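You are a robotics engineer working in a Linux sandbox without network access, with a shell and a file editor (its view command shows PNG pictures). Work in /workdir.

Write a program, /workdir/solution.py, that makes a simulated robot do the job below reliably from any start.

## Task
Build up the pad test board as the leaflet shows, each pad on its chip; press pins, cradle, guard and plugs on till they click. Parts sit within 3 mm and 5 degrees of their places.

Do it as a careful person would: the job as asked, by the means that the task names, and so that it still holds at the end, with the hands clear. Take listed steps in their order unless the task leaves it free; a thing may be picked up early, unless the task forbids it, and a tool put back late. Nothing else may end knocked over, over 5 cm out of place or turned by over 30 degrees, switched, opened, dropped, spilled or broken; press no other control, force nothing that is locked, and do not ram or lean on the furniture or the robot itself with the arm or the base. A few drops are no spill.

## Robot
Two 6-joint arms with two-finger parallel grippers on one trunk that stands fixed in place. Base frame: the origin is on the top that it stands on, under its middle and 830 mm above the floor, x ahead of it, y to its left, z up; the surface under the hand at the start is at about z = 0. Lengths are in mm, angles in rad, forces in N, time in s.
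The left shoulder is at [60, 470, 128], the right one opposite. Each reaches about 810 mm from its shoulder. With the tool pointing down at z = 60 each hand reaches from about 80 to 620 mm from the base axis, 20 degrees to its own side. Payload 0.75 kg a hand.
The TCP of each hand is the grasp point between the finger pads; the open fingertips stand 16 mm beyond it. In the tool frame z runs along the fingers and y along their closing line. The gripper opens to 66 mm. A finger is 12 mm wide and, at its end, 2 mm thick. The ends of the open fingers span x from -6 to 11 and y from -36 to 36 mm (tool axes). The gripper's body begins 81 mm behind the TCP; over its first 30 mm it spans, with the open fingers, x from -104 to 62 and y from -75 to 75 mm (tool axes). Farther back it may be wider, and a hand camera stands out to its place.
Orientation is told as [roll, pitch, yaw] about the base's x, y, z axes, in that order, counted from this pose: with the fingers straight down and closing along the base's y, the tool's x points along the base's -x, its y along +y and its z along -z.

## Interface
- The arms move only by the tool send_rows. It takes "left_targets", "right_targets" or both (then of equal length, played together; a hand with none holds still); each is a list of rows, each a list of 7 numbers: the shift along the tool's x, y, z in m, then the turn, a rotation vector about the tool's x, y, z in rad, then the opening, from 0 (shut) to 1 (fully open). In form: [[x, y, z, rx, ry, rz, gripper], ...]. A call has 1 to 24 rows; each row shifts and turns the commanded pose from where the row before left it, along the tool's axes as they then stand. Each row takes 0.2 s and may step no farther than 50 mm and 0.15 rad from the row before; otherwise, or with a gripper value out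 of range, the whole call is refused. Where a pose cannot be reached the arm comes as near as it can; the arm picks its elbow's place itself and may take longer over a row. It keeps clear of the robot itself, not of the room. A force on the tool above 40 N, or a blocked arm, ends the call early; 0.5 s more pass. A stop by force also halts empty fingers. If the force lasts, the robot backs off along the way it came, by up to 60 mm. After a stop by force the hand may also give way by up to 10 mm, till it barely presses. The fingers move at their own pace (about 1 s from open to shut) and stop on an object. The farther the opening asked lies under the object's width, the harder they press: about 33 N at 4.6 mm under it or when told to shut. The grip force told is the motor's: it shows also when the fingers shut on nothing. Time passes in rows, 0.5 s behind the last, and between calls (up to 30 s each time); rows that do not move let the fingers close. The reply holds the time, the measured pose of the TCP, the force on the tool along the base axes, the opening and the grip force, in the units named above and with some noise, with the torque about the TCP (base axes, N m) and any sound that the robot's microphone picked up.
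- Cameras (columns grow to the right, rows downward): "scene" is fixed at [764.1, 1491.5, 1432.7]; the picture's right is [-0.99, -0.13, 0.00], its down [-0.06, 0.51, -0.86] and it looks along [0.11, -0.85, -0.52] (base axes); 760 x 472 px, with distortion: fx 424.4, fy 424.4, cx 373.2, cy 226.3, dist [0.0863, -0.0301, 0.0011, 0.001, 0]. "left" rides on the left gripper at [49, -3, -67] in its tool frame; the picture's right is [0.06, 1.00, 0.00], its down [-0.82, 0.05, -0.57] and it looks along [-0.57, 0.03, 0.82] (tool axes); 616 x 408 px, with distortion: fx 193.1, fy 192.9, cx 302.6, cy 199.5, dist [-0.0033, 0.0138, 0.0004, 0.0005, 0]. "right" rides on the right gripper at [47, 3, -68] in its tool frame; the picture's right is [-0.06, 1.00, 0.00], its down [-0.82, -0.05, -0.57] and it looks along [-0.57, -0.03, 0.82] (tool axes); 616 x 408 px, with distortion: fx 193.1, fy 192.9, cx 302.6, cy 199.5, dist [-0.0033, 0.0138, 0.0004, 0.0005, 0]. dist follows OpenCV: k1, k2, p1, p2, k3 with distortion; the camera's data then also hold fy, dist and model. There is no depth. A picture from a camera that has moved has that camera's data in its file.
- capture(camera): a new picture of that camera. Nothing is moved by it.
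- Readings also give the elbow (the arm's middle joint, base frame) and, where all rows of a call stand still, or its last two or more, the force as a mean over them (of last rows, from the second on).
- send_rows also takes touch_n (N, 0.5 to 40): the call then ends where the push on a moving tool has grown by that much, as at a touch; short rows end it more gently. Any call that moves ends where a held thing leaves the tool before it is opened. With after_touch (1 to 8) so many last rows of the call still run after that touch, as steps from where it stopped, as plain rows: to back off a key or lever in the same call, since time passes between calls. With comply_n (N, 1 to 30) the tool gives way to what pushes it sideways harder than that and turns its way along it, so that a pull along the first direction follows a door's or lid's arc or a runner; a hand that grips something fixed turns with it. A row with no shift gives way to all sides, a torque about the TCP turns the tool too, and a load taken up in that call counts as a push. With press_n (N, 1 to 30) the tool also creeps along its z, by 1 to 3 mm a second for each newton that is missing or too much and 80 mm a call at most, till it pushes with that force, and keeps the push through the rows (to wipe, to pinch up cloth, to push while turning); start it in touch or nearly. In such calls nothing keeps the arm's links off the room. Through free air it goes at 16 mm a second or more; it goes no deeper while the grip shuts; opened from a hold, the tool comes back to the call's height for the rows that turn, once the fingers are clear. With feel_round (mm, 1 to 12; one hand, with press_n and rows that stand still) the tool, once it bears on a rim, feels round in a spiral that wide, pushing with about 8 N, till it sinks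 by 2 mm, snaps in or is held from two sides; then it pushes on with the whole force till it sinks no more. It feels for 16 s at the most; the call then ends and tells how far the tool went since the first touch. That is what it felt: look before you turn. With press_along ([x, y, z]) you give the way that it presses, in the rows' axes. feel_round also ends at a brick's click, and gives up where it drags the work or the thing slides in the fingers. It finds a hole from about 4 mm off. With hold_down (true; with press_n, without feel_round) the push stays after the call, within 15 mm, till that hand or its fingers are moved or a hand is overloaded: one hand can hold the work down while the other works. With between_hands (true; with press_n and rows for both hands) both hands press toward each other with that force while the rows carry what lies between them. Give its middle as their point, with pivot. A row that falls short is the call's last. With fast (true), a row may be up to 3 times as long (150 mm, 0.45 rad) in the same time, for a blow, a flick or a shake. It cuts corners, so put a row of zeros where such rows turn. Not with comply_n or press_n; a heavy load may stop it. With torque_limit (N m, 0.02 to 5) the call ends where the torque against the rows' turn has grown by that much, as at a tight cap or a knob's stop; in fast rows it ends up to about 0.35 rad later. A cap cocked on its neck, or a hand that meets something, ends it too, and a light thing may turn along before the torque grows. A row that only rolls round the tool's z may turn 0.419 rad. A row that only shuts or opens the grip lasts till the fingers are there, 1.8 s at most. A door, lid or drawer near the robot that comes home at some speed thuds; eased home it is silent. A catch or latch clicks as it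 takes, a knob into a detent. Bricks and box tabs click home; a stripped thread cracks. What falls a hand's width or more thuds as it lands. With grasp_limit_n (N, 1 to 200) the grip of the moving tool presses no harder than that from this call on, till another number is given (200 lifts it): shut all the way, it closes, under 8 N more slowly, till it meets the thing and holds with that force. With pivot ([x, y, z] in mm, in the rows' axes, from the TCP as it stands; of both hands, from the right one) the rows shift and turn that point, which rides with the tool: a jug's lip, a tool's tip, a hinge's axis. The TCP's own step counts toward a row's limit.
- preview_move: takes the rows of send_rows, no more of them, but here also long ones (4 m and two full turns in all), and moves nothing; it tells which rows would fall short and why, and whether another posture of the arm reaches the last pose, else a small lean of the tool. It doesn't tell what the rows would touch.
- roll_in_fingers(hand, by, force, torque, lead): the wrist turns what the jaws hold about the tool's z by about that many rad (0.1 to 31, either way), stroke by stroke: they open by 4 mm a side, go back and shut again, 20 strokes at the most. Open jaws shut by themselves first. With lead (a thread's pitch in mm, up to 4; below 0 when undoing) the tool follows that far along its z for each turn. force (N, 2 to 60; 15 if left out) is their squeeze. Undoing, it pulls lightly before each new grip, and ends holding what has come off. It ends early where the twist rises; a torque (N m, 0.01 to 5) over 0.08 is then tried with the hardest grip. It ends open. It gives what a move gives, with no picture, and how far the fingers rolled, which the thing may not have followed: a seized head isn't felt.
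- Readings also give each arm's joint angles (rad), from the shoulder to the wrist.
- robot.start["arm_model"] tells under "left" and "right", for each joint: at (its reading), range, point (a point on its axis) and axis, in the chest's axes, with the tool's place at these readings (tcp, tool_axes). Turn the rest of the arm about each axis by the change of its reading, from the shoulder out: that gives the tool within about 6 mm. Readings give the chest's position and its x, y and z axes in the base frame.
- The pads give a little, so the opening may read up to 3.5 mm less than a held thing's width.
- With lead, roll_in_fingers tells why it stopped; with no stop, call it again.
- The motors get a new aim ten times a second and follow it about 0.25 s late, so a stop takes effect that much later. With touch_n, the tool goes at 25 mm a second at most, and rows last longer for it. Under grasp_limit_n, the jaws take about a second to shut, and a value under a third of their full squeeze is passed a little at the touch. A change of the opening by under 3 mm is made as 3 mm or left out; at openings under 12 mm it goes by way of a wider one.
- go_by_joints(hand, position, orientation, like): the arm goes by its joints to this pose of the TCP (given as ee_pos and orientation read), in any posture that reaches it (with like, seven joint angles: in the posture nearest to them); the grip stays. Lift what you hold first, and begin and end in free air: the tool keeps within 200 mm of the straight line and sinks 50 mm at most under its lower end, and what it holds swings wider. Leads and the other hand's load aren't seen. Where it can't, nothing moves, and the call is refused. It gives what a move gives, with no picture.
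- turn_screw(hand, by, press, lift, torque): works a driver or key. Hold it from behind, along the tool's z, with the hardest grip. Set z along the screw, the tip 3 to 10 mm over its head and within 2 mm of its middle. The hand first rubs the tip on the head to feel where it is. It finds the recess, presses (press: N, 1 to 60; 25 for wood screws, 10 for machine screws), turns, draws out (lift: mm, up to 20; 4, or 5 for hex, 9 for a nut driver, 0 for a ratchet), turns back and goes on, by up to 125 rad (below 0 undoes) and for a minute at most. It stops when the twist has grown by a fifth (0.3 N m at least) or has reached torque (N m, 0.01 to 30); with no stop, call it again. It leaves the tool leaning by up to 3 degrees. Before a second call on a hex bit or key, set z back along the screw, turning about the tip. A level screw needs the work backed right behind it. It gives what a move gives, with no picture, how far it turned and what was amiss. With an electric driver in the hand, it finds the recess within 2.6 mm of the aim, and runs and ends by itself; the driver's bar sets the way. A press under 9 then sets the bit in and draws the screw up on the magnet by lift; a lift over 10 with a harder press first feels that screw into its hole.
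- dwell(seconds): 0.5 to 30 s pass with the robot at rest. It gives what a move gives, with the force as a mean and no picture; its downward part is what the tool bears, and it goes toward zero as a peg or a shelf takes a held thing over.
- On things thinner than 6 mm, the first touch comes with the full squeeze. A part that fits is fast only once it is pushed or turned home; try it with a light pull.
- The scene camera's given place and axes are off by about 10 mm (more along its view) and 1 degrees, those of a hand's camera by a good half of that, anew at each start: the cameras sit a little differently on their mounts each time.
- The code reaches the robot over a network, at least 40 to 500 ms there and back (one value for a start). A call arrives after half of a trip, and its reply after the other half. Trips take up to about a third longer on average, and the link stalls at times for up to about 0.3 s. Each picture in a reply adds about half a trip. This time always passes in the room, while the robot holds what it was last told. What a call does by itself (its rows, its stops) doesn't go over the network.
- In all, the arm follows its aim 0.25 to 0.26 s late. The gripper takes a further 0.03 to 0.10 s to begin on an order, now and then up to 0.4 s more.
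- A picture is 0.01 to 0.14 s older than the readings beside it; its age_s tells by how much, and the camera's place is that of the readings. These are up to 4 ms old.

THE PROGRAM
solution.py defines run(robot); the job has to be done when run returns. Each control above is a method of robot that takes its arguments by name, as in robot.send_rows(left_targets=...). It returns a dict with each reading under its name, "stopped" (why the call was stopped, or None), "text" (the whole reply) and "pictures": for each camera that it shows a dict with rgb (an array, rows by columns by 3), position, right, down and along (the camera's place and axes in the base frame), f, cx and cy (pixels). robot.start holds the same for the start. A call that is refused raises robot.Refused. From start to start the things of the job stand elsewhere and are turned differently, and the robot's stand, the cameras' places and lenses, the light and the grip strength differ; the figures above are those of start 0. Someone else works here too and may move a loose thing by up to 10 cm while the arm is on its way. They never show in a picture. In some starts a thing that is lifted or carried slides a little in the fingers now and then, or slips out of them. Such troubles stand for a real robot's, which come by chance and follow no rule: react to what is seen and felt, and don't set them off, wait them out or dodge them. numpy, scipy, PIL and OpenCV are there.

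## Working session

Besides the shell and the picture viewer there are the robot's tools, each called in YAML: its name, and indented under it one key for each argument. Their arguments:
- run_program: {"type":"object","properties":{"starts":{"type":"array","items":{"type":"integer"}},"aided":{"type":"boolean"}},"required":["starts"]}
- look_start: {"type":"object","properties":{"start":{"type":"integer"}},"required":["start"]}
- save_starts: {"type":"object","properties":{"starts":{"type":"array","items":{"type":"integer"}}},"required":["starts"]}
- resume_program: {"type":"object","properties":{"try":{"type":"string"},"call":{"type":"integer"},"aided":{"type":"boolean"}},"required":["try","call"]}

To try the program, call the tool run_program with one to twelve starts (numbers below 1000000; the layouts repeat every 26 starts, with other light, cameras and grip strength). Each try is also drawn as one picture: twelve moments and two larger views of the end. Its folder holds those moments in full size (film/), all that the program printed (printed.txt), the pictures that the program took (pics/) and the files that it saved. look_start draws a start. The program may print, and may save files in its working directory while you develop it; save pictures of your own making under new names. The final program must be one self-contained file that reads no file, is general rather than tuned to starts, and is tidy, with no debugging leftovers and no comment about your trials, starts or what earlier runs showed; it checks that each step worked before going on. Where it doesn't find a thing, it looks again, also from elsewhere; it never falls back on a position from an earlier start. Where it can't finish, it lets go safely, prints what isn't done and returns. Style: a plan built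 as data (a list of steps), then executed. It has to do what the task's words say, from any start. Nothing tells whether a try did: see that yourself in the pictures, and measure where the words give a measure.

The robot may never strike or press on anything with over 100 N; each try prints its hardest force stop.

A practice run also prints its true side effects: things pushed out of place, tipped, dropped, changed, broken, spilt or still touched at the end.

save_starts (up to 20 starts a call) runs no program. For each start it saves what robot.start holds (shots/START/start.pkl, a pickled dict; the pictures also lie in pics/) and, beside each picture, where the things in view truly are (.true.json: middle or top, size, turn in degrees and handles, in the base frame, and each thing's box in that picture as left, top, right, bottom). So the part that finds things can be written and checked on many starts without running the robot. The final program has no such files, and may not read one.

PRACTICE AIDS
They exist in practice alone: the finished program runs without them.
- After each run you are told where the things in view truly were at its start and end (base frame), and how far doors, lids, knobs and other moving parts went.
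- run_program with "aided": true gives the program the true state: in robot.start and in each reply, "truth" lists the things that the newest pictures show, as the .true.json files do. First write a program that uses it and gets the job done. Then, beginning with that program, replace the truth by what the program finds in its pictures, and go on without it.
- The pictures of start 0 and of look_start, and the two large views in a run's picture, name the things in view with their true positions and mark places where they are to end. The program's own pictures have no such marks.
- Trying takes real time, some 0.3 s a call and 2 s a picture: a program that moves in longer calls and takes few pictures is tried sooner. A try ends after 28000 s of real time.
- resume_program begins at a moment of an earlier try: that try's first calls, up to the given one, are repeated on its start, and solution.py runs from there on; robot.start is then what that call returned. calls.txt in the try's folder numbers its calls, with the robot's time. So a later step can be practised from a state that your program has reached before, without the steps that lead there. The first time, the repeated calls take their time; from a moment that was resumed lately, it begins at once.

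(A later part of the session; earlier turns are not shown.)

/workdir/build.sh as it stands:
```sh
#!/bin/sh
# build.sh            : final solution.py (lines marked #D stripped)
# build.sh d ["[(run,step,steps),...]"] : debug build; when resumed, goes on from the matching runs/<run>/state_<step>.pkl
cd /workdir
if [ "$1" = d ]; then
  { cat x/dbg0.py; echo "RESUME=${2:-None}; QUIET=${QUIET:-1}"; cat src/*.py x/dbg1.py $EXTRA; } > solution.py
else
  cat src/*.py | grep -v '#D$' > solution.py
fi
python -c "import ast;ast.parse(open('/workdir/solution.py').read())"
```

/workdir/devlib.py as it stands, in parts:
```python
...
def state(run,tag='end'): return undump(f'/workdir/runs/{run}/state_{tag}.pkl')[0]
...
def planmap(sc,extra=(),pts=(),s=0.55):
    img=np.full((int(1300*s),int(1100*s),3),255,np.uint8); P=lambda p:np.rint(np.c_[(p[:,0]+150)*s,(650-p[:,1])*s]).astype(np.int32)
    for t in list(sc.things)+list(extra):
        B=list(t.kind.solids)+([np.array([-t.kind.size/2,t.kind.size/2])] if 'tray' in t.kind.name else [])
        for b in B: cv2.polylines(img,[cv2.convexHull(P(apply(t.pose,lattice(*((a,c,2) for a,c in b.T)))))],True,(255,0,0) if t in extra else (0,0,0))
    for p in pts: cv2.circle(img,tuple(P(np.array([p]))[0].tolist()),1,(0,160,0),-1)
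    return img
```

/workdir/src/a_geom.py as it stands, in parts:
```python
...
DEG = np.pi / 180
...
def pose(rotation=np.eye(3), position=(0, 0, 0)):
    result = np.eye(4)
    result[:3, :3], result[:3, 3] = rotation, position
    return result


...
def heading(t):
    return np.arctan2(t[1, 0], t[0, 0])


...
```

resume_program:
  try: "runs/055_start2670"
  call: 134
  aided: true

```text
start 2670: the program ran to its end; ended at 726 s after 207 calls; force stops 0; side effects: none; picture: runs/058_start2670/film.png
truly, at the start (base frame, mm): pad test board middle [327.0, 76.0, 22.0], turned 136.0 degrees; gap pad middle [240.0, -119.0, 19.0], turned 48.0 degrees; gap pad middle [284.0, -71.0, 18.0], turned 48.0 degrees; heat sink middle [183.0, -68.0, 23.0], turned 48.0 degrees; cooling fan middle [511.0, 227.0, 18.0], turned -40.0 degrees; cooling fan middle [538.0, 316.0, 18.0], turned -178.0 degrees; push pin middle [224.0, 54.0, 11.0], turned 97.0 degrees; push pin middle [255.0, -174.0, 12.0], turned -19.0 degrees; fan cradle middle [567.0, 153.0, 20.0], turned -144.0 degrees; fan guard middle [665.0, 324.0, 16.0], turned 58.0 degrees; sensor plug middle [514.0, 441.0, 6.0], turned 105.0 degrees; sensor plug middle [567.0, 387.0, 14.0], turned -171.0 degrees; sensor plug middle [534.0, 415.0, 14.0], turned 18.0 degrees; test board leaflet middle [227.0, 345.0, 133.0], turned 44.0 degrees; fan board middle [544.0, 276.0, 13.0], turned 44.0 degrees
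truly, at the end (base frame, mm): pad test board middle [327.0, 76.0, 22.0], turned 136.0 degrees; gap pad middle [240.0, -119.0, 19.0], turned 48.0 degrees; gap pad middle [284.0, -71.0, 18.0], turned 48.0 degrees; gap pad middle [196.0, -168.0, 20.0], turned 48.0 degrees; heat sink middle [183.0, -68.0, 23.0], turned 48.0 degrees; cooling fan middle [511.0, 227.0, 18.0], turned -40.0 degrees; cooling fan middle [538.0, 316.0, 18.0], turned -178.0 degrees; push pin middle [224.0, 54.0, 11.0], turned 96.0 degrees; push pin middle [255.0, -174.0, 12.0], turned -19.0 degrees; fan cradle middle [567.0, 153.0, 20.0], turned -144.0 degrees; fan guard middle [665.0, 324.0, 16.0], turned 58.0 degrees; test board leaflet middle [230.0, 340.0, 133.0], turned 43.0 degrees; table sign middle [622.0, 651.0, 55.0], turned -41.0 degrees; fan board middle [544.0, 276.0, 13.0], turned 44.0 degrees
== [1] make room for the arms call 134 t=0
  #150 aside 125 0.00 25.00
  #163 leaflet 0.57 841 [-1.77 -1.7 -0 -0.02 0.01 0.83]
  #163 way 25.00 [-34 211 128] [0.26 -0.99 2.28 0.26 1.42 -2.09]
  #168 gripped 2.60 [-4 -0.3 5.1]
  #182 set 2.60 [1.1 5.1 3.2] [-0.44 1.21 -0.75]
  #195 leaflet 0.69 718 [3.45 -0.98 -0 -0.02 -0 0.53]
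  #197 ok 95s cpu 4s
== [18] put the leaflet back call 197 t=388
  #207 leaflet 0.87 572 [-0.21 -0.71 -0 -0.01 0 0.04]
  #207 way 25.00 [-40 236 128] [-1.82 -0.9 2.26 0.22 1.34 -2.01]
  #211 gripped 2.60 [2 -1.2 4]
  #223 set 2.60 [5.9 -2.6 7.7] [-1.49 0.23 -3.33]
  #236 leaflet 0.61 758 [-2.47 3.05 -0 -0.01 0 -0.01]
  #238 ok 63s cpu 2s
== [1] make room for the arms call 238 t=488
  #254 aside 125 0.00 25.00
  #267 leaflet 0.55 931 [-0.17 -0.08 0 0.01 0 -0.36]
  #267 way 25.00 [-38 215 128] [0.27 -0.97 2.28 0.27 1.41 -2.1]
  #272 gripped 2.60 [-1.1 0.4 6.5]
  #283 set 2.60 [0.4 6.3 3.7] [0.14 0.3 0.86]
  #296 leaflet 0.68 646 [2.31 -0.96 -0 -0.01 -0 0.76]
  #298 ok 86s cpu 4s
== [18] put the leaflet back call 298 t=626
  #308 leaflet 0.73 714 [-0.24 -0.83 0 -0.01 0.01 0.18]
  #308 way 25.00 [-35 236 128] [-1.77 -0.9 2.26 0.19 1.33 -1.96]
  #312 gripped 2.60 [-4.5 -4.9 9.2]
  #325 set 2.60 [5.9 0.5 3.1] [-0.23 0.44 -2.41]
  #339 leaflet 0.63 761 [0.1 2.81 -0.01 -0.04 0.01 -0.53]
  #341 ok 65s cpu 2s
```

```bash
cd /workdir && ls runs | sed 's/.*_start//' | sort -n | uniq | tr '\n' ' '; ./build.sh d && KEEP=1 python smoke.py 050_start20 3 7 16 | grep -v '^  #' | tail
```

```text
0 1 2 4 5 7 8 9 10 11 12 13 14 15 17 19 20 21 23 24 25 32 42 2601 2604 2607 2608 2610 2627 2629 2630 2632 2653 2656 2670 2674 stock 0.0009946823120117188 ['camera post', "robot's foot", "robot's foot", 'board', 'sign', 'leaflet', 'heat sink tray', 'fan tray', 'heat sink', 'cradle', 'guard', 'fan', 'fan', 'blue pad', 'yellow pad', 'pink pad', 'red plug', 'orange plug', 'pin', 'pin', 'pin', 'pin', 'white plug']
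setback 3 the blue pad doesn't sit right
setback 7 the pin doesn't sit right
setback 16 the white plug isn't where it was
```

run_program:
  starts: [2600,2611,2621,2624,2605,2609]

```text
start 2600: the program ran to its end; ended at 2794 s after 1699 calls; force stops 0; side effects: none; picture: runs/059_start2600/film.png
truly, at the start (base frame, mm): pad test board middle [446.0, -15.0, 22.0], turned 18.0 degrees; gap pad middle [619.0, -188.0, 19.0], turned 135.0 degrees; gap pad middle [573.0, -142.0, 18.0], turned 135.0 degrees; gap pad middle [665.0, -233.0, 20.0], turned 135.0 degrees; heat sink middle [564.0, -242.0, 23.0], turned 135.0 degrees; cooling fan middle [269.0, 30.0, 18.0], turned 14.0 degrees; cooling fan middle [45.0, 150.0, 18.0], turned 79.0 degrees; push pin middle [702.0, -262.0, 14.0], turned -96.0 degrees; push pin middle [488.0, -246.0, 14.0], turned -108.0 degrees; push pin middle [427.0, -240.0, 14.0], turned -119.0 degrees; fan cradle middle [276.0, 121.0, 20.0], turned 139.0 degrees; fan guard middle [165.0, 245.0, 16.0], turned 159.0 degrees; sensor plug middle [346.0, 126.0, 14.0], turned -121.0 degrees; test board leaflet middle [199.0, -270.0, 133.0], turned 146.0 degrees; heat sink board middle [573.0, -233.0, 13.0], turned 135.0 degrees; fan board middle [190.0, 122.0, 13.0], turned 139.0 degrees
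truly, at the end (base frame, mm): pad test board middle [430.0, 3.0, 22.0], turned 7.0 degrees; heat sink middle [428.0, 15.0, 47.0], turned -173.0 degrees; cooling fan middle [406.0, 12.0, 75.0], turned 96.0 degrees; push pin middle [365.0, -11.0, 44.0], turned 137.0 degrees; push pin middle [360.0, 24.0, 43.0], turned -109.0 degrees; push pin middle [491.0, 41.0, 43.0], turned -129.0 degrees; fan cradle middle [428.0, 15.0, 61.0], turned 7.0 degrees; fan guard middle [428.0, 15.0, 80.0], turned 7.0 degrees; sensor plug middle [395.0, -41.0, 38.0], turned 42.0 degrees; sensor plug middle [435.0, -36.0, 38.0], turned -42.0 degrees; test board leaflet middle [202.0, -271.0, 133.0], turned 146.0 degrees
truly, parts that move: seventh island drawer slides from 0 (shut) to 360 (open) mm: 0 at the start, 0 to 0 on the way, 0 at the end; sixth island drawer slides from 0 (shut) to 360 (open) mm: 0 at the start, 0 to 0 on the way, 0 at the end
99 0]
  #1657 ok 67s cpu 6s
== [] lay down what is held call 1657 t=2690
  #1658 ok 0s cpu 0s
== [18] put the leaflet back call 1658 t=2692
  #1670 leaflet 0.59 739 [-0.15 -0.66 0 0 -0 -0.91]
  #1670 way 25.00 [19 245 129] [-1.41 -0.89 2.26 0.16 1.3 -1.79]
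  #1674 gripped 2.60 [-2 1.1 3.1]
  #1685 set 2.60 [1.1 2.2 -3] [0.48 -0.19 5.78]
  #1697 leaflet 0.64 825 [-1.99 -2.99 -0.01 -0.05 -0 -0.2]
  #1699 ok 36s cpu 3s
== [19] take the hands away call 1699 t=2794
  #1699 ok 0s cpu 0s
The board is built up.
----------------------------------------------------------------------------------------------------------------------------------------------------------------------------------------------------------------------------------------------------------------------------------------------------------------------------------------------------------------------------------------------------------------------------------------------------------------------------------------------------------------------------------------------------------------------------------------------------------------------------------------------------------------------------------------------------------------------------------------------------------------------------------------------------------------------------------------------------------------------------------------------------------------------------------------------------------------------------------------------------------------------------------------------------------------------------------------------------------------------------------------------------------------------------------------------------------------------------------------------------------------------------------------------------------------------------------------------------------------------------------------------------------------------------------------------------------------------------------------------------------------------------------------------------------------------------------------------------------------------------------------------------------------------------------------------------------------------------------------------------------------------------------------------------------------------------------------------------------------------------------------------------------------------------------------------------------------------------------------------------------------------------------------------------------------------

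start 2611: the simulator could not run this start; take another

start 2621: the program ran to its end; ended at 4260 s after 2177 calls; force stops 0; side effects: none; picture: runs/059_start2621/film.png
truly, at the start (base frame, mm): pad test board middle [382.0, 14.0, 22.0], turned 45.0 degrees; gap pad middle [244.0, -214.0, 19.0], turned 48.0 degrees; gap pad middle [287.0, -166.0, 18.0], turned 48.0 degrees; gap pad middle [200.0, -262.0, 20.0], turned 48.0 degrees; heat sink middle [187.0, -162.0, 23.0], turned 48.0 degrees; cooling fan middle [566.0, 183.0, 18.0], turned -29.0 degrees; cooling fan middle [563.0, 350.0, 18.0], turned -147.0 degrees; push pin middle [322.0, -150.0, 14.0], turned 138.0 degrees; fan cradle middle [565.0, 59.0, 19.0], turned 114.0 degrees; fan guard middle [705.0, 264.0, 14.0], turned 4.0 degrees; sensor plug middle [425.0, 135.0, 6.0], turned -29.0 degrees; sensor plug middle [629.0, 206.0, 14.0], turned 8.0 degrees; sensor plug middle [437.0, 221.0, 14.0], turned 31.0 degrees; test board leaflet middle [265.0, 260.0, 133.0], turned 46.0 degrees; heat sink board middle [196.0, -170.0, 13.0], turned 48.0 degrees; fan board middle [555.0, 216.0, 13.0], turned 45.0 degrees
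truly, at the end (base frame, mm): pad test board middle [381.0, 14.0, 22.0], turned 45.0 degrees; heat sink middle [373.0, 22.0, 47.0], turned 45.0 degrees; cooling fan middle [358.0, 6.0, 75.0], turned -45.0 degrees; cooling fan middle [389.0, 37.0, 75.0], turned -135.0 degrees; push pin middle [313.0, -12.0, 44.0], turned -71.0 degrees; push pin middle [407.0, 82.0, 43.0], turned -149.0 degrees; push pin middle [339.0, -37.0, 44.0], turned 25.0 degrees; push pin middle [432.0, 56.0, 43.0], turned -37.0 degrees; fan cradle middle [373.0, 22.0, 61.0], turned 45.0 degrees; fan guard middle [373.0, 22.0, 80.0], turned -135.0 degrees; sensor plug middle [381.0, -42.0, 38.0], turned -13.0 degrees; sensor plug middle [409.0, -14.0, 38.0], turned -41.0 degrees; sensor plug middle [437.0, 15.0, 38.0], turned -66.0 degrees; test board leaflet middle [261.0, 263.0, 133.0], turned 46.0 degrees; table sign middle [622.0, 580.0, 55.0], turned -41.0 degrees
truly, parts that move: seventh island drawer slides from 0 (shut) to 360 (open) mm: 0 at the start, 0 to 0 on the way, 0 at the end; sixth island drawer slides from 0 (shut) to 360 (open) mm: 0 at the start, 0 to 0 on the way, 0 at the end
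]
  #2129 ok 356s cpu 70s
== [] lay down what is held call 2129 t=4146
  #2130 ok 1s cpu 0s
== [18] put the leaflet back call 2130 t=4148
  #2143 leaflet 0.68 570 [0.16 -2.15 0 0.01 -0 0.66]
  #2143 way 25.00 [2.25 290 130] [-1.39 -0.74 2.2 -0 1.14 1.67]
  #2149 gripped 2.50 [0.8 -4.8 -0.3]
  #2163 set 2.50 [-1.8 1.1 1.9] [0.12 -0.35 -2.72]
  #2176 leaflet 0.62 621 [-1.86 3.63 -0 -0.02 -0 0.32]
  #2177 ok 45s cpu 3s
== [19] take the hands away call 2177 t=4259
  #2177 ok 0s cpu 0s
The board is built up.
-------------------------------------------------------------------------------------------------------------------------------------------------------------------------------------------------------------------------------------------------------------------------------------------------------------------------------------------------------------------------------------------------------------------------------------------------------------------------------------------------------------------------------------------------------------------------------------------------------------------------------------------------------------------------------------------------------------------------------------------------------------------------------------------------------------------------------------------------------------------------------------------------------------------------------------------------------------------------------------------------------------------------------------------------------------------------------------------------------------------------------------------------------------------------------------------------------------------------------------------------------------------------------------------------------------------------------------------------------------------------------------------------------------------------------------------------------------------------------------------------------------------------------------------------------------------------------------------------------------------------------------------------------------------------------------------------------------------------------------------------------------------------------------------------------------------------------------------------------------------------------------------------------------------------------------------------------------------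---------------------------------------------------------------------------------------------------

start 2624: the program ran to its end; ended at 3146 s after 1586 calls; force stops 1, the hardest at 40 N; side effects: none; picture: runs/059_start2624/film.png
truly, at the start (base frame, mm): pad test board middle [413.0, 87.0, 22.0], turned -29.0 degrees; gap pad middle [314.0, -131.0, 19.0], turned 46.0 degrees; gap pad middle [359.0, -84.0, 18.0], turned 46.0 degrees; gap pad middle [268.0, -178.0, 20.0], turned 46.0 degrees; heat sink middle [150.0, -127.0, 23.0], turned -18.0 degrees; cooling fan middle [642.0, 198.0, 18.0], turned 92.0 degrees; cooling fan middle [644.0, 331.0, 18.0], turned 43.0 degrees; push pin middle [300.0, -202.0, 14.0], turned -124.0 degrees; push pin middle [262.0, -226.0, 14.0], turned 18.0 degrees; push pin middle [316.0, -80.0, 14.0], turned -42.0 degrees; push pin middle [342.0, -6.0, 14.0], turned 47.0 degrees; fan cradle middle [731.0, 257.0, 20.0], turned 140.0 degrees; fan guard middle [698.0, 388.0, 16.0], turned 149.0 degrees; sensor plug middle [483.0, 177.0, 6.0], turned -61.0 degrees; sensor plug middle [499.0, 199.0, 16.0], turned -108.0 degrees; sensor plug middle [566.0, 313.0, 14.0], turned -100.0 degrees
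truly, at the end (base frame, mm): pad test board middle [357.0, 29.0, 22.0], turned 10.0 degrees; heat sink middle [355.0, 41.0, 47.0], turned 10.0 degrees; cooling fan middle [377.0, 45.0, 75.0], turned 100.0 degrees; cooling fan middle [334.0, 37.0, 75.0], turned 100.0 degrees; push pin middle [287.0, 47.0, 44.0], turned -56.0 degrees; push pin middle [294.0, 12.0, 44.0], turned -110.0 degrees; push pin middle [423.0, 35.0, 45.0], turned -12.0 degrees; fan cradle middle [355.0, 40.0, 61.0], turned -170.0 degrees; fan guard middle [355.0, 40.0, 80.0], turned -170.0 degrees; sensor plug middle [325.0, -16.0, 38.0], turned -45.0 degrees; sensor plug middle [364.0, -9.0, 38.0], turned 52.0 degrees; sensor plug middle [404.0, -2.0, 38.0], turned -19.0 degrees; test board leaflet middle [164.0, 220.0, 133.0], turned 50.0 degrees
 stop); the commanded pose is n [0 1.6 2.8]
  #1493 set 5.80 [2.8 0.3 -7.2] [1.37 0.61 56]
  #1505 leaflet 0.23 699 [-19 24 -0 -0 0 -0.64]
  #1556 leaflet 0.46 577 [5.28 2.52 0 0 0 0.36]
  #1556 way 25.00 [106 223 129] [1.22 -0.79 2.21 -0.36 1.4 -0.6]
  #1561 gripped 2.70 [-1.1 3.5 2.6]
  #1572 set 2.60 [-1.2 1.1 2.2] [-0.66 -0.36 -3.37]
  #1584 leaflet 0.68 579 [-11 8.43 -0.01 -0.02 0 -1.51]
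  #1586 ok 135s cpu 11s
== [19] take the hands away call 1586 t=3146
  #1586 ok 0s cpu 0s
The board is built up.
----------------------------------------------------------------------------------------------------------------------------------------------------------------------------------------------------------------------------------------------------------------------------------------------------------------------------------------------------------------------------------------------------------------------------------------------------------------------------------------------------------------------------------------------------------------------------------------------------------------------------------------------------------------------------------------------------------------------------------------------------------------------------------------------------------------------------------------------------------------------------------------------------------------------------------------------------------------------------------------------------------------------------------------------------------------------------------------------------------------------------------------------------------------------------------------------------------------------------------------------------------------------------------------------------------------------------------------------------------------------------------------------------------------------------------------------------------------------------------------------------------------------------------------------------------------------------------------------------------------------------------------------------------------------------------------------------------------------------------------------------------------------------------------------------------------------------------------------------------------------------------------------------------------------------------------------------------------------------------------------------------------------------------------------------------------------

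start 2605: the program ran to its end; ended at 2999 s after 1803 calls; force stops 1, the hardest at 40 N; side effects: none; picture: runs/059_start2605/film.png
truly, at the start (base frame, mm): pad test board middle [417.0, -17.0, 22.0], turned 59.0 degrees; gap pad middle [226.0, -191.0, 19.0], turned 48.0 degrees; gap pad middle [269.0, -142.0, 18.0], turned 48.0 degrees; gap pad middle [183.0, -239.0, 20.0], turned 48.0 degrees; heat sink middle [169.0, -140.0, 23.0], turned 48.0 degrees; cooling fan middle [576.0, 269.0, 18.0], turned 126.0 degrees; cooling fan middle [496.0, 153.0, 18.0], turned -147.0 degrees; push pin middle [212.0, -21.0, 12.0], turned 22.0 degrees; fan cradle middle [590.0, 118.0, 20.0], turned 134.0 degrees; fan guard middle [733.0, 234.0, 12.0], turned 80.0 degrees; sensor plug middle [432.0, 171.0, 14.0], turned -148.0 degrees; sensor plug middle [588.0, 351.0, 14.0], turned -85.0 degrees; sensor plug middle [643.0, 261.0, 14.0], turned -154.0 degrees; test board leaflet middle [217.0, 274.0, 133.0], turned 42.0 degrees; heat sink board middle [178.0, -147.0, 13.0], turned 48.0 degrees; fan board middle [561.0, 231.0, 13.0], turned 46.0 degrees
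truly, at the end (base frame, mm): pad test board middle [415.0, -20.0, 22.0], turned 59.0 degrees; heat sink middle [405.0, -14.0, 47.0], turned 59.0 degrees; cooling fan middle [393.0, -32.0, 75.0], turned 149.0 degrees; cooling fan middle [415.0, 5.0, 75.0], turned -121.0 degrees; push pin middle [387.0, -80.0, 45.0], turned -32.0 degrees; push pin middle [356.0, -61.0, 43.0], turned -146.0 degrees; fan cradle middle [405.0, -14.0, 61.0], turned 59.0 degrees; fan guard middle [405.0, -14.0, 80.0], turned -121.0 degrees; sensor plug middle [428.0, -74.0, 38.0], turned -36.0 degrees; test board leaflet middle [212.0, 283.0, 133.0], turned 40.0 degrees; table sign middle [622.0, 580.0, 55.0], turned -41.0 degrees; fan board middle [560.0, 232.0, 13.0], turned 46.0 degrees
truly, parts that move: seventh island drawer slides from 0 (shut) to 360 (open) mm: 0 at the start, 0 to 0 on the way, 0 at the end; sixth island drawer slides from 0 (shut) to 360 (open) mm: 0 at the start, 0 to 0 on the way, 0 at the end
hand): the held thing left the tool; the commanded pose is now the measured one [-2 -1.2 -0.8]
  #1760 set 0.00 [-2 -1.2 -0.8] [-68 349 52]
  #1772 leaflet 0.43 759 [-0.36 32 0 0.01 -0 0.63]
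  #1772 way 25.00 [14 219 130] [-1.97 -0.92 2.3 0.56 1.53 0.9]
  #1777 gripped 2.60 [0.9 -4.3 3.1]
  #1788 set 2.60 [-2.8 4.1 0.2] [0.47 -1.15 -2.8]
  #1801 leaflet 0.67 686 [-3.58 6.7 -0.01 -0.05 -0 -1.57]
  #1803 ok 58s cpu 5s
== [19] take the hands away call 1803 t=2999
  #1803 ok 0s cpu 0s
The board is built up.
----------------------------------------------------------------------------------------------------------------------------------------------------------------------------------------------------------------------------------------------------------------------------------------------------------------------------------------------------------------------------------------------------------------------------------------------------------------------------------------------------------------------------------------------------------------------------------------------------------------------------------------------------------------------------------------------------------------------------------------------------------------------------------------------------------------------------------------------------------------------------------------------------------------------------------------------------------------------------------------------------------------------------------------------------------------------------------------------------------------------------------------------------------------------------------------------------------------------------------------------------------------------------------------------------------------------------------------------------------------------------------------------------------------------------------------------------------------------------------------------------------------------------------------------------------------------------------------------------------------------------------------------------------------------------------------------------------------------------------------------------------------------------------------------------------------------------------------------------------------------------------------------------------------------------------------------------------------------------------------------------------------------------------------------------------------------

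start 2609: the program ran to its end; ended at 1108 s after 604 calls; force stops 0; side effects: none; picture: runs/059_start2609/film.png
truly, at the start (base frame, mm): pad test board middle [472.0, 71.0, 22.0], turned -21.0 degrees; gap pad middle [308.0, -124.0, 19.0], turned 45.0 degrees; gap pad middle [354.0, -78.0, 18.0], turned 45.0 degrees; gap pad middle [262.0, -170.0, 20.0], turned 45.0 degrees; heat sink middle [253.0, -69.0, 23.0], turned 45.0 degrees; cooling fan middle [704.0, 245.0, 18.0], turned -1.0 degrees; cooling fan middle [665.0, 400.0, 18.0], turned -91.0 degrees; push pin middle [262.0, 92.0, 6.0], turned -145.0 degrees; push pin middle [265.0, 17.0, 14.0], turned 12.0 degrees; push pin middle [301.0, 58.0, 9.0], turned 18.0 degrees; fan cradle middle [619.0, 202.0, 20.0], turned 45.0 degrees; fan guard middle [750.0, 335.0, 16.0], turned 28.0 degrees; sensor plug middle [597.0, 309.0, 14.0], turned -12.0 degrees; sensor plug middle [685.0, 148.0, 6.0], turned 19.0 degrees; sensor plug middle [506.0, 341.0, 6.0], turned 134.0 degrees; test board leaflet middle [214.0, 288.0, 133.0], turned 41.0 degrees
truly, at the end (base frame, mm): pad test board middle [472.0, 71.0, 22.0], turned -21.0 degrees; gap pad middle [443.0, 95.0, 29.0], turned -21.0 degrees; gap pad middle [477.0, 82.0, 30.0], turned -22.0 degrees; gap pad middle [511.0, 69.0, 28.0], turned -110.0 degrees; heat sink middle [253.0, -69.0, 23.0], turned 45.0 degrees; cooling fan middle [704.0, 245.0, 18.0], turned -1.0 degrees; cooling fan middle [665.0, 400.0, 18.0], turned -91.0 degrees; push pin middle [262.0, 92.0, 6.0], turned -145.0 degrees; push pin middle [265.0, 17.0, 14.0], turned 12.0 degrees; push pin middle [200.0, -161.0, 14.0], turned 14.0 degrees; push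 pin middle [301.0, 58.0, 9.0], turned 18.0 degrees; fan cradle middle [619.0, 202.0, 20.0], turned 45.0 degrees; fan guard middle [750.0, 335.0, 16.0], turned 28.0 degrees; sensor plug middle [597.0, 309.0, 14.0], turned -12.0 degrees; sensor plug middle [685.0, 148.0, 6.0], turned 19.0 degrees; sensor plug middle [506.0, 341.0, 6.0], turned 134.0 degrees
truly, parts that move: seventh island drawer slides from 0 (shut) to 360 (open) mm: 0 at the start, 0 to 0 on the way, 0 at the end; sixth island drawer slides from 0 (shut) to 360 (open) mm: 0 at the start, 0 to 0 on the way, 0 at the end
ILED 189s cpu 36s
== [] lay down what is held call 604 t=1108
  #604 ok 0s cpu 0s
== [18] put the leaflet back call 604 t=1108
  #604 ok 0s cpu 0s
== [19] take the hands away call 604 t=1108
  #604 ok 0s cpu 0s
not done: set the heat sink on the pads; press the first pin in; press the second pin in; press the third pin in; press the fourth pin in; press the cradle on; lay the first fan in; lay the second fan in; press the guard on; press the red plug in; press the white plug in; press the orange plug in
-------------------------------------------------------------------------------------------------------------------------------------------------------------------------------------------------------------------------------------------------------------------------------------------------------------------------------------------------------------------------------------------------------------------------------------------------------------------------------------------------------------------------------------------------------------------------------------------------------------------------------------------------------------------------------------------------------------------------------------------------------------------------------------------------------------------------------------------------------------------------------------------------------------------------------------------------------------------------------------------------------------------------------------------------------------------------------------------------------------------------------------------------------------------------------------------------------------------------------------------------------------------------------------------------------------------------------------------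---------------------------------------------------------------------------------------------------------------------------------------------------------------------------------------------------------------------------------------------------------------------------------------------------------------------------------------------------------------------------------------------------------------------------------------------------------------------------------------------------------------------------------------------------------------------------------------------------------------------------------------------------------------------------------------------------------------------------
```

```bash
cd /workdir; cat sm.sh; ./sm.sh 059; echo; head -c 9000 runs/059_start2609/printed.txt | cut -c1-170 | head -120
```

```text
#!/bin/sh
# sm.sh run... : step times and setbacks
for r in "$@"; do for d in runs/$r*; do echo "### $d"; grep -v '^  #' $d/printed.txt | grep -v '^-----' | sed 's/^== \[\([0-9]*\)\].* call \([0-9]*\) t=.*/[\1]@\2/' | awk '/^\[/{printf "%s ",$0;next}{sub(/^[^:]*: /,""); printf "\n     ! %s\n",substr($0,1,150)}' | grep -v '^$'; echo; grep -h "STOPPED\|SLID" $d/printed.txt | cut -c1-150; done; done
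### runs/059_start2600
[0]@0 [1]@132 [2]@191 [3]@367 [4]@407 [5]@475 [6]@520 [7]@574 [8]@634 [9]@725 [10]@825 [11]@926 [12]@983 
     ! the board isn't where it was
[13]@1112 [14]@1179 [15]@1247 
     ! the red plug isn't where it was
[16]@1362 
     ! the white plug isn't between the fingers
[17]@1560 []@1657 [18]@1658 [19]@1699 
     ! The board is built up.

### runs/059_start2605
[0]@0 [1]@134 [2]@197 [3]@382 [4]@443 [5]@488 [6]@533 [7]@598 [8]@654 
     ! the board isn't where it was
     ! the pin can't be held over its place
     ! the pin can't be held over its place
[9]@887 [10]@979 [11]@1075 [12]@1150 [13]@1192 [14]@1239 [15]@1380 [16]@1490 [17]@1608 []@1739 [18]@1739 [19]@1803 
     ! The board is built up.

  #1719 STOPPED right stopped in row 2 (right hand): the force on the tool passed its limit at 40 N (the readings are from after the stop); the comman
  #1760 STOPPED left stopped in row 8 (left hand): the held thing left the tool; the commanded pose is now the measured one [-2 -1.2 -0.8]
### runs/059_start2609
[0]@0 [1]@131 [2]@149 [3]@284 [4]@336 [5]@396 [6]@440 
     ! the heat sink can't be grasped
     ! the heat sink can't be grasped
     ! the heat sink can't be grasped
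     ! the heat sink can't be grasped
     ! the heat sink can't be grasped
     ! the heat sink can't be grasped
     ! the heat sink can't be grasped
     ! the heat sink can't be grasped
     ! the heat sink can't be grasped
     ! the heat sink can't be grasped
[]@604 [18]@604 [19]@604 
     ! set the heat sink on the pads; press the first pin in; press the second pin in; press the third pin in; press the fourth pin in; press the cradle on; 

### runs/059_start2621
[0]@0 [1]@130 [2]@191 [3]@443 [4]@487 [5]@539 [6]@593 [7]@657 [8]@728 [9]@800 
     ! the pin isn't where it was
     ! the fingers catch on something beside the pin
[10]@934 [11]@1131 [12]@1199 [13]@1263 [14]@1316 [15]@1378 [16]@1574 [17]@1778 
     ! the fingers catch on something beside the orange plug
     ! the fingers catch on something beside the orange plug
[]@2129 [18]@2130 [19]@2177 
     ! The board is built up.

### runs/059_start2624
[0]@0 [1]@129 [2]@188 [3]@347 [4]@394 [5]@451 [6]@504 [7]@576 [8]@643 
     ! the pin doesn't sit right
[9]@781 [10]@845 [11]@909 [12]@974 [13]@1027 [14]@1084 [15]@1144 [16]@1248 [17]@1372 []@1462 [18]@1463 [19]@1586 
     ! The board is built up.

  #1488 STOPPED left stopped in row 3 (left hand): the force on the tool passed its limit at 40 N (the readings are from after the stop); the commande

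== [0] find the board, the trays and the leaflet call 0 t=0
  #131 ok 189s cpu 44s
== [1] make room for the arms call 131 t=224
  #147 aside 125 0.00 -32.48
  #147 aside 135 0.00 -32.47
  #147 aside 115 0.00 -32.48
  #147 aside 145 0.00 -32.47
  #147 aside 105 0.01 -32.47
  #149 ok 47s cpu 6s
== [2] find the parts call 149 t=287
  #247 heat sink [0.82]
  #247 cradle [0.88]
  #247 guard [0.88]
  #247 fan [0.74 0.67]
  #247 blue pad [0.79]
  #247 yellow pad [0.9]
  #247 pink pad [0.8]
  #247 red plug [0.71 0.09]
  #247 orange plug [0.67 0.14 0 0]
  #247 pin [0.83 0.8 0.7 0.56 0.45 0.39 0.37 0.35]
  #257  closer [302 58 8.74] 0.60
  #263  closer [264 17 13] 0.76
  #269  closer [257 30 27] 0.79
  #275  closer [265 90 1.31] 0.72
  #284  closer [191 -31 29] 0.32
  #284 white plug [0.74 0.28 0]
  #284 ok 219s cpu 74s
== [3] lay the blue pad on its chip call 284 t=542
  #286 move blue pad Move right 2.59 True
  #293 approach blue pad [0.88]
  #293 then Move 2.61 True
  #300 at 0.32 [0.37 -0.05 -0.61] 32.30 36 [-2.1 -1.7 0.9]
  #301 shut 23.10
  #307 held 0.91 0.92 78 [0.92 0.03 -0.34 0.23 0.07 0.05] [1.36 0.06 -0.58 0.28 -0.14 0.12]
  #307   taken  [0.25 0.07 0.03 0.23 0.07 0.05]
  #310 held 0.91 0.91 154 [1.39 -0.01 -0.55 0.13 -0.27 -0.03] [1.92 -0.03 -0.84 0.1 -0.59 -0.15]
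  #310   taken  [0.37 0.06 -0 0.13 -0.27 -0.03]
  #310 board 0.76 937 [-0.16 0.35 0.16 -0.25 -0.12 -0.06]
  #313 over [-0.1 -0.56 0.47]
  #327 over [0.1 0.33 -1.16]
  #327 in [0 0] 0 [0.1 0.33 0.14]
  #336 board 0.81 1074 [0.04 0.08 -0.39 0.15 0.03 0.06]
  #336 mounted 0.83 1.00 224 [0.43 -0.47 0.02 -0.01 -0.03 0.26]
  #336 ok 42s cpu 2s
== [4] lay the pink pad on its chip call 336 t=616
  #338 move pink pad Move right 3.13 True
  #345 approach pink pad [0.89]
  #345 then Move 3.15 True
  #359 at 0.33 [-0.54 -0.5 -0.05] 32.60 36 [-4.5 -4 -1.7]
  #360 shut 23.10
  #365 held 0.64 0.70 76 [0.77 0.08 -0.31 -0.31 0.59 0.17] [0.55 0.07 -0.41 -0.75 1.86 0.15]
  #365   taken  [0.21 0.1 -0 -0.31 0.59 0.17]
  #368 held 0.76 0.77 152 [1.19 0.06 -0.57 -0.38 0.64 0.17] [1.07 0.02 -0.54 -0.6 0.91 0.05]
  #368   taken  [0.31 0.11 -0.09 -0.38 0.64 0.17]
  #368 board 0.75 1261 [-0.09 0.03 0.42 -0.23 0.14 -0.01]
  #373 over [-0.2 -0.27 -0.75]
  #387 over [0.3 0.13 -0.83]
  #387 in [0 0] 0 [0.3 0.13 0.47]
  #396 board 0.76 1323 [0.12 0.17 -0.31 0.1 -0.03 0.04]
  #396 mounted 0.79 1.00 211 [0.08 -0.7 0.01 -0.01 -0.03 -0.48]
  #396 ok 44s cpu 1s
== [5] lay the yellow pad on its chip call 396 t=691
  #398 move yellow pad Move right 3.64 True
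  #406 approach yellow pad [0.82]
  #406 then Move 3.68 True
  #412 at 0.39 [-0.16 -0.27 -0.65] 41.27 36 [1.2 2.5 4.4]
  #413 shut 23.10
  #418 held 0.85 0.89 86 [-0.02 -0.07 -0.3 0.05 0.33 -1.09] [-0.18 0.07 -0.29 1.35 2.26 -1.7]
  #418   taken  [-0 -0.05 -0.19 0.05 0.33 -1.09]
  #421 held 0.87 0.89 172 [0.02 -0.02 -0.16 0.11 0.63 -0.88] [-0.11 0.02 -0.21 0.63 2.16 -1.08]
  #421   taken  [0.02 -0.01 -0.13 0.11 0.63 -0.88]
  #421 board 0.78 1130 [0.46 -0.42 -0.1 -0.03 0.06 -0.06]
  #427 over [-0.06 -0.57 0.15]
  #431 over [0.32 0.05 -0.53]
  #431 in [0 0] 0 [0.32 0.05 0.77]
  #440 board 0.75 1637 [-0.27 0.07 0.26 -0.22 0.04 -0.1]
  #440 mounted 0.78 1.00 237 [-0.16 0.65 0.02 -0 0 1.01]
  #440 ok 33s cpu 1s
== [6] set the heat sink on the pads call 440 t=753
  #442 move heat sink Move left inf True
set the heat sink on the pads: the heat sink can't be grasped
  #458 heat sink [0.79]
  #460 move heat sink Move left inf True
set the heat sink on the pads: the heat sink can't be grasped
  #476 heat sink [0.72]
  #478 move heat sink Move left inf True
set the heat sink on the pads: the heat sink can't be grasped
  #494 heat sink [0.73]
  #496 move heat sink Move left inf True
set the heat sink on the pads: the heat sink can't be grasped
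  #512 heat sink [0.74 0.21]
  #514 move heat sink Move left inf True
set the heat sink on the pads: the heat sink can't be grasped
  #530 heat sink [0.69]
  #532 move heat sink Move left inf True
set the heat sink on the pads: the heat sink can't be grasped
  #548 heat sink [0.75]
  #550 move heat sink Move left inf True
set the heat sink on the pads: the heat sink can't be grasped
  #566 heat sink [0.7]
  #568 move heat sink Move left inf True
set the heat sink on the pads: the heat sink can't be grasped
  #584 heat sink [0.66 0.22]
  #586 move heat sink Move left inf True
set the heat sink on the pads: the heat sink can't be grasped
  #602 heat sink [0.64]
  #604 move heat sink Move left inf True
set the heat sink on the pads: the heat sink can't be grasped
  #604 FAILED 189s cpu 36s
== [] lay down what is held call 604 t=1108
  #604 ok 0s cpu 0s
== [18] put the leaflet back call 604 t=1108
  #604 ok 0s cpu 0s
== [19] take the hands away call 604 t=1108
  #604 ok 0s cpu 0s
not done: set the heat sink on the pads; press the first pin in; press the second pin in; press the third pin in; press the fourth pin in; press the cradle on; lay the fi
--------------------------------------------------------------------------------------------------------------------------------------------------------------------------
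```

```bash
cd /workdir && cat > t62.py <<'E'
from devlib import *
sc=state('059_start2609',2)
for t in sc.things: print(t.kind.name,t.pose[:3,3].round(),round(heading(t.pose)/DEG))
img=planmap(sc); cv2.imwrite('v/b.png',img)
a=cv2.imread('runs/059_start2609/film/11_1108s.png') if os.path.exists('runs/059_start2609/film/11_1108s.png') else cv2.imread(sorted(glob.glob('runs/059_start2609/film/*.png'))[-1])
a=cv2.resize(a,None,fx=img.shape[0]/a.shape[0],fy=img.shape[0]/a.shape[0]); cv2.imwrite('v/a.png',np.hstack([img,a[:img.shape[0]]]))
E
python t62.py; cat src/j_scene.py
```

```text
camera post [0. 0. 0.] 0
robot's foot [ 60. 470.   0.] 0
robot's foot [  60. -470.    0.] 0
board [473.  71.   0.] -21
sign [180. 190.   0.] 42
leaflet [216. 291.   0.] 40
heat sink tray [262. -77.  -0.] 45
fan tray [626. 286.  -0.] 45
sign [705. 648.   0.] 138


# ---------------------------------------------------------------- finding things

WORKSPACE = np.array([(-80, -620), (900, 620)])


def paper_share(shots, where):
    """How much of the leaflet's sheet, if it stood there, is brighter than most of each picture."""
    spots = lattice((-190, 190, 7), (0.1, 0.9, 5))
    spots = apply(where, np.c_[spots[:, 0], 153 * spots[:, 1] - 96, 262 * spots[:, 1] + 2])
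    bright = []
    for shot in shots:
        pixels = shot.project(spots)
        values = shot.sample(shot.smooth, pixels).mean(1)[shot.shows(pixels)]
        bright.extend(values > np.median(shot.smooth[::8, ::8].mean(2)[shot.free[::8, ::8]]))
    return np.mean(bright or 0)


def paint_seen(shots, kind, where):
    """How well the pictures show a part's paint at each group of its spots, and at none of its foils.

    The foils of a plug lie around it, and count only where they are seen past it."""
    def levels(groups, past):
        for points in groups:
            values = []
            for shot in shots:
                eye, pixels = apply(inverse(where), shot.camera[:3, 3]), shot.project(apply(where, points))
                seen = shot.shows(pixels) & ~(past & kind.shape.hides(eye, 2 * points - eye, -1))
                values.extend(colour_match(kind.paint, shot.sample(shot.smooth, pixels)[None])[0][seen])
            yield from [np.mean(values)] if values else []

    if not kind.paint:
        return 1.0
    spots, foils = list(levels(kind.spots, False)), list(levels(kind.foils, kind in PLUGS))
    return min(spots) - max(foils, default=0) if spots and (foils or not kind.foils) else 0.0


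def ripple(shots, where, low, high):
    """How much the pictures' brightness changes along a stretch of a rod, on a log scale."""
    heights = np.arange(low, high, 0.6)
    points = apply(where, lattice((-1.5, 1.5, 2), (-1.5, 1.5, 2), (heights[0], heights[-1], len(heights))))
    changes = [np.abs(np.gradient(np.log(shot.sample(shot.smooth, pixels).mean(1) + 8).reshape(4, -1), axis=1)).mean()
               for shot in shots for pixels in [shot.project(points)] if shot.shows(pixels).all()]
    return np.log(np.mean(changes or 0.02) + 0.005)


def likeness(shots, kind, where):
    """How far, from 0 to 1, the surface of a part at this pose looks as it should; a pin is known by its spring."""
    if kind is not PIN:
        return ramp(paint_seen(shots, kind, where), -0.3 if kind in PLUGS else -0.2, 0.5 if kind in PLUGS else 0.33)
    if where[2, 2] > 0.9:
        return 0.85
    coil = ripple(shots, where, 18.5, 28.5) - 0.5 * ripple(shots, where, 32.5, 39.5)
    return ramp(coil + 0.7 * np.clip(paint_seen(shots, kind, where), -1, 1), -2.5, -0.3)


class Scene(Bench):
    """The bench, and what the pictures tell about the things on it."""

    def __init__(self, arms):
        super().__init__(arms, [Thing(POST, np.eye(4))] + [Thing(FOOT, shift(*arm.told.stand[:2, 3])) for arm in arms])
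        self.rng = np.random.default_rng(0)
        self.board, self.assembly, self.mounted = None, copy.copy(BOARD), []
        self.leaflet_home, self.last_seen, self.overview = None, None, []
        self.handled, self.misses, self.examined, self.rigour, self.unsure = {}, [], [], 1.0, False

    def loose(self, kind):
        return [thing for thing in self.of(kind) if thing not in self.mounted]

    def taken(self, kind, where, but=()):
        """Whether a known part is in the way of one at this pose; large parts may sit over mounted ones."""
        return any(gaps(thing.kind.solids, thing.pose, apply(where, kind.head)[None, None], np.zeros(1))[0] < 1
                   for thing in self.things if thing.kind.holds and thing not in but
                   and (kind.round or thing.kind is kind or thing not in self.mounted))

    def likely_places(self, kind):
        """The poses of rods that stand in their rack, and the seat that a part of this kind was on its way to."""
        trays = self.of(SINK_TRAY if kind is PIN else FAN_TRAY) if kind.round else []
        seats = [self.board.pose @ self.handled[kind]] if kind in self.handled else []
        return [tray.pose @ shift(*hole) for tray in trays for hole in tray.kind.holes] + seats

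    def place_board(self, where):
        self.board.pose = where
        for thing in self.mounted:
            thing.pose = where @ thing.seat

    def add_mounted(self, thing, seat):
        thing.seat, kind, whole = seat, thing.kind, self.assembly
        self.mounted.append(thing)
        self.handled.pop(kind)
        self.examined, self.rigour = [], 1.0
        self.place_board(self.board.pose)
        whole.shape = whole.shape.joined(kind.shape, seat[:3, 3])
        whole.sketch = whole.sketch.joined(kind.sketch, seat[:3, 3])

    def screen(self, shots, *but):
        """Tell the pictures which things stand in the view."""
        for shot in shots:
            shot.blockers = [(thing.kind.shape, thing.pose) for thing in self.things if thing not in but]
        return shots

    def find_board(self, shots):
        """Find the board in pictures whose cameras are only roughly known; True if both arms saw it."""
        board = Thing(BOARD, None)
        sightings = [sight(shot, board, guesses, 14, self.rng) for shot in shots if (guesses := green_patches(shot))]
        sightings = [each for each in sightings if each]
        if not sightings:
            return False
        poses = np.array([shot.camera @ seen for shot, _, seen, _ in sightings])
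        agree = (norm(poses[:, None, :2, 3] - poses[:, :2, 3], axis=2) < 130) & (poses[:, :2, 0] @ poses[:, :2, 0].T > 0.8)
        board.pose = poses[agree.sum(1).argmax()]
        sightings = [each for each, good in zip(sightings, agree[agree.sum(1).argmax()]) if good]
        self.things = [thing for thing in self.things if thing is not self.board] + [board]
        self.board = board
        adjust(self.arms, sightings)
        return len({shot.arm for shot, _, _, _ in sightings}) == len(self.arms)

    def calibrate(self, shots, doubts):
        """Refine the arms' models on the board and the trays, which lie within doubt mm of where they seem."""
        for doubt in doubts:
            for shot in shots:
                shot.refresh()
            sightings = [sight(self.screen([shot], thing)[0], thing, [thing.pose], doubt, self.rng)
                         for thing in self.of(BOARD, SINK_TRAY, FAN_TRAY) for shot in shots
                         if self.share_seen(shot, thing) > 0.4]
            if any(sightings):
                adjust(self.arms, [each for each in sightings if each])
                self.place_board(self.board.pose)
        for shot in shots:
            shot.refresh()

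    def share_seen(self, shot, thing):
        """How much of a thing's outline the picture shows from near enough."""
        line = shot.camera[:3, 3] - thing.centre
        if norm(line) > 650 or line[2] < 0.45 * norm(line):
            return 0
        whole = thing.kind.sketch.outline(apply(inverse(thing.pose), shot.camera[:3, 3]))[0]
        return len(self.screen([shot], thing)[0].outline(thing.kind.sketch, thing.pose)[0]) / len(whole)

    def find_furniture(self, shots):
        """Find the leaflet, the signs and the trays."""
        self.things = self.of(POST, FOOT, BOARD)
        wide = PlanView(shots, (-250, -780), (920, 780), 5, self)
        self.things += [Thing(SIGN, where) for score, where in wide.suggest(SIGN, (), 1, 0) if score > 0.25]
        self.pick_out(shots, wide, LEAFLET, 14)
        close = PlanView(shots, *WORKSPACE, 3.5, self)
        for kind in (SINK_TRAY, FAN_TRAY):
            self.pick_out(shots, close, kind, 4)

    def pick_out(self, shots, plan, kind, count):
        """Add the likeliest of the places for a large thing that stands on the top."""
        sigma, candidates = spread((15, 12, 0.01), (0.01, 0.01, 3)), []
        self.screen(shots)
        for score, where in plan.suggest(kind, (), count, 30):
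            if all(norm(where[:2, 3] - thing.pose[:2, 3]) > 130 for thing in self.things):
                for slide in (0, -25, 25):
                    fit = fit_shape(shots, kind.sketch, where @ shift(slide), sigma, (10, 7, 5, 3))
                    paper = paper_share(shots, fit.pose) - 0.7 if kind is LEAFLET else 0
                    candidates.append((fit.score * min(1, fit.count / 100) + score + paper / 2, fit.pose))
        score, where = max(candidates, key=lambda pair: pair[0], default=(0, None))
        if score > 0.55:
            self.things.append(Thing(kind, where))

    def find_again(self, shots, thing):
        """Note where a tray or the board has been moved to; False if the pictures don't show it."""
        kind, old = self.assembly if thing is self.board else thing.kind, flat(*thing.pose[:2, 3], 0, heading(thing.pose))
        plan = PlanView(shots, old[:2, 3] - 290, old[:2, 3] + 290, 3, Bench(self.arms, self.of(LEAFLET, SIGN)))
        guesses = [where for _, where in plan.suggest(thing.kind, (), 8, 25, 80) if where[:2, 0] @ old[:2, 0] > 0.3]
        sigma, fits = spread((10, 10, 0.01), (0.01, 0.01, 3)), []
        for shot in shots:
            shot.blockers = [(other.kind.shape, other.pose) for other in self.of(LEAFLET, SIGN)]
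        for guess in [old] + guesses:
            near = [shot for shot in shots if norm(shot.camera[:3, 3] - guess[:3, 3]) < 520] or shots
            fits.append(fit_shape(near, kind.sketch, guess, sigma, (10, 7, 5, 3, 2)))
        fit = max(fits, key=lambda each: each.score * min(1, each.count / 150))
        note("again", kind.name, np.array([each.score for each in fits]), fit.count, to_twist(inverse(old) @ fit.pose) / spread(1, 1))  #D
        if fit.score < 0.35 or fit.count < 100:
            return False
        thing.pose = flat(*fit.pose[:2, 3], 0, heading(fit.pose))
        self.place_board(self.board.pose)
        return True

    def see_trays(self, shots):
        """Note where close pictures put the trays; False if one isn't where it was."""
        for tray in self.of(SINK_TRAY, FAN_TRAY):
            if near := [shot for shot in self.screen(shots, tray) if norm(shot.camera[:2, 3] - tray.centre[:2]) < 230]:
                fit = fit_shape(near, tray.kind.shape, tray.pose, spread((2, 2, 0.01), (0.01, 0.01, 0.6)), (5, 3, 2, 1.5))
                if fit.count > 100 and fit.score < 0.3:
                    return False
                if fit.count > 100 and fit.score > 0.55:
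                    tray.pose = fit.pose
        return True

    def fit_part(self, shots, kind, guess):
        if is_lying(kind, guess):
            sigma = spread((1.2, 1.5, 2.5), (4, 4 if leans(kind, guess) else 0.7, 0.01))
            return best_fit(shots, kind, [guess], sigma, self.rng, 2, 6)
        return best_fit(shots, kind, [guess], spread(4, (5, 5, 0.01 if kind.round else 5)), self.rng, 2, 12)

    def merit(self, shots, kind, fit):
        """How sure it is, from 0 to 1, that a loose part lies where the fit puts it."""
        points = apply(fit.pose, kind.skin)
        afloat = abs((points[:, 2] - self.level(points)).min()) - 4 * kind.rise
        afloat *= not any(gaps(thing.kind.solids, thing.pose, points[None], 0 * points[:, 0])[0] < 3 for thing in self.mounted)
        framed = max(shot.shows(shot.project(points)).mean() for shot in shots)
        head = apply(fit.pose, kind.head)
        trust = 0.8 ** sum(norm((head - miss)[:2]) < 8 for miss in self.misses) * 0.9 ** leans(kind, fit.pose)
        if self.level(head, -6) == BOARD.ground:
            trust *= 0.75 * (kind in self.handled)
        return (trust * fit.score * min(1, fit.count / 30) * ramp(afloat, 30, 5) * ramp(framed, 0.4, 0.85)
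                * likeness(shots, kind, fit.pose))

    def recognise(self, shots, kind, around, reach, but=()):
        """The merits and poses, best first, of the parts of a kind that close pictures show around a place."""
        others = [thing for thing in self.things if thing not in but]
        half = reach + max(kind.size) / 2 + 8
        plan = PlanView(self.screen(shots, *but), around[:2] - half, around[:2] + half, 1 + max(kind.size) / 120, self)
        found = plan.suggest(kind, others, 3 - kind.round, 9, 15, kind.rests[kind.round:])
        if kind.round:
            lying = [each for each in lying_rods(self, shots, kind, around, reach + 14) if not self.taken(kind, each[1], but)]
            found += distinct([each for each in lying if each[0] > 0.55 * lying[0][0]], [np.zeros(3), kind.head], 5, 7)
        guesses = [where for _, where in found]
        guesses += [where for where in self.likely_places(kind) if norm(where[:2, 3] - around[:2]) < half]
        guesses += [thing.pose for thing in but]
        fits = [self.fit_part(shots, kind, guess) for guess in guesses]
        return distinct([(self.merit(shots, kind, fit), fit.pose) for fit in fits], [kind.head], 0.8 * kind.width, 4)
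```

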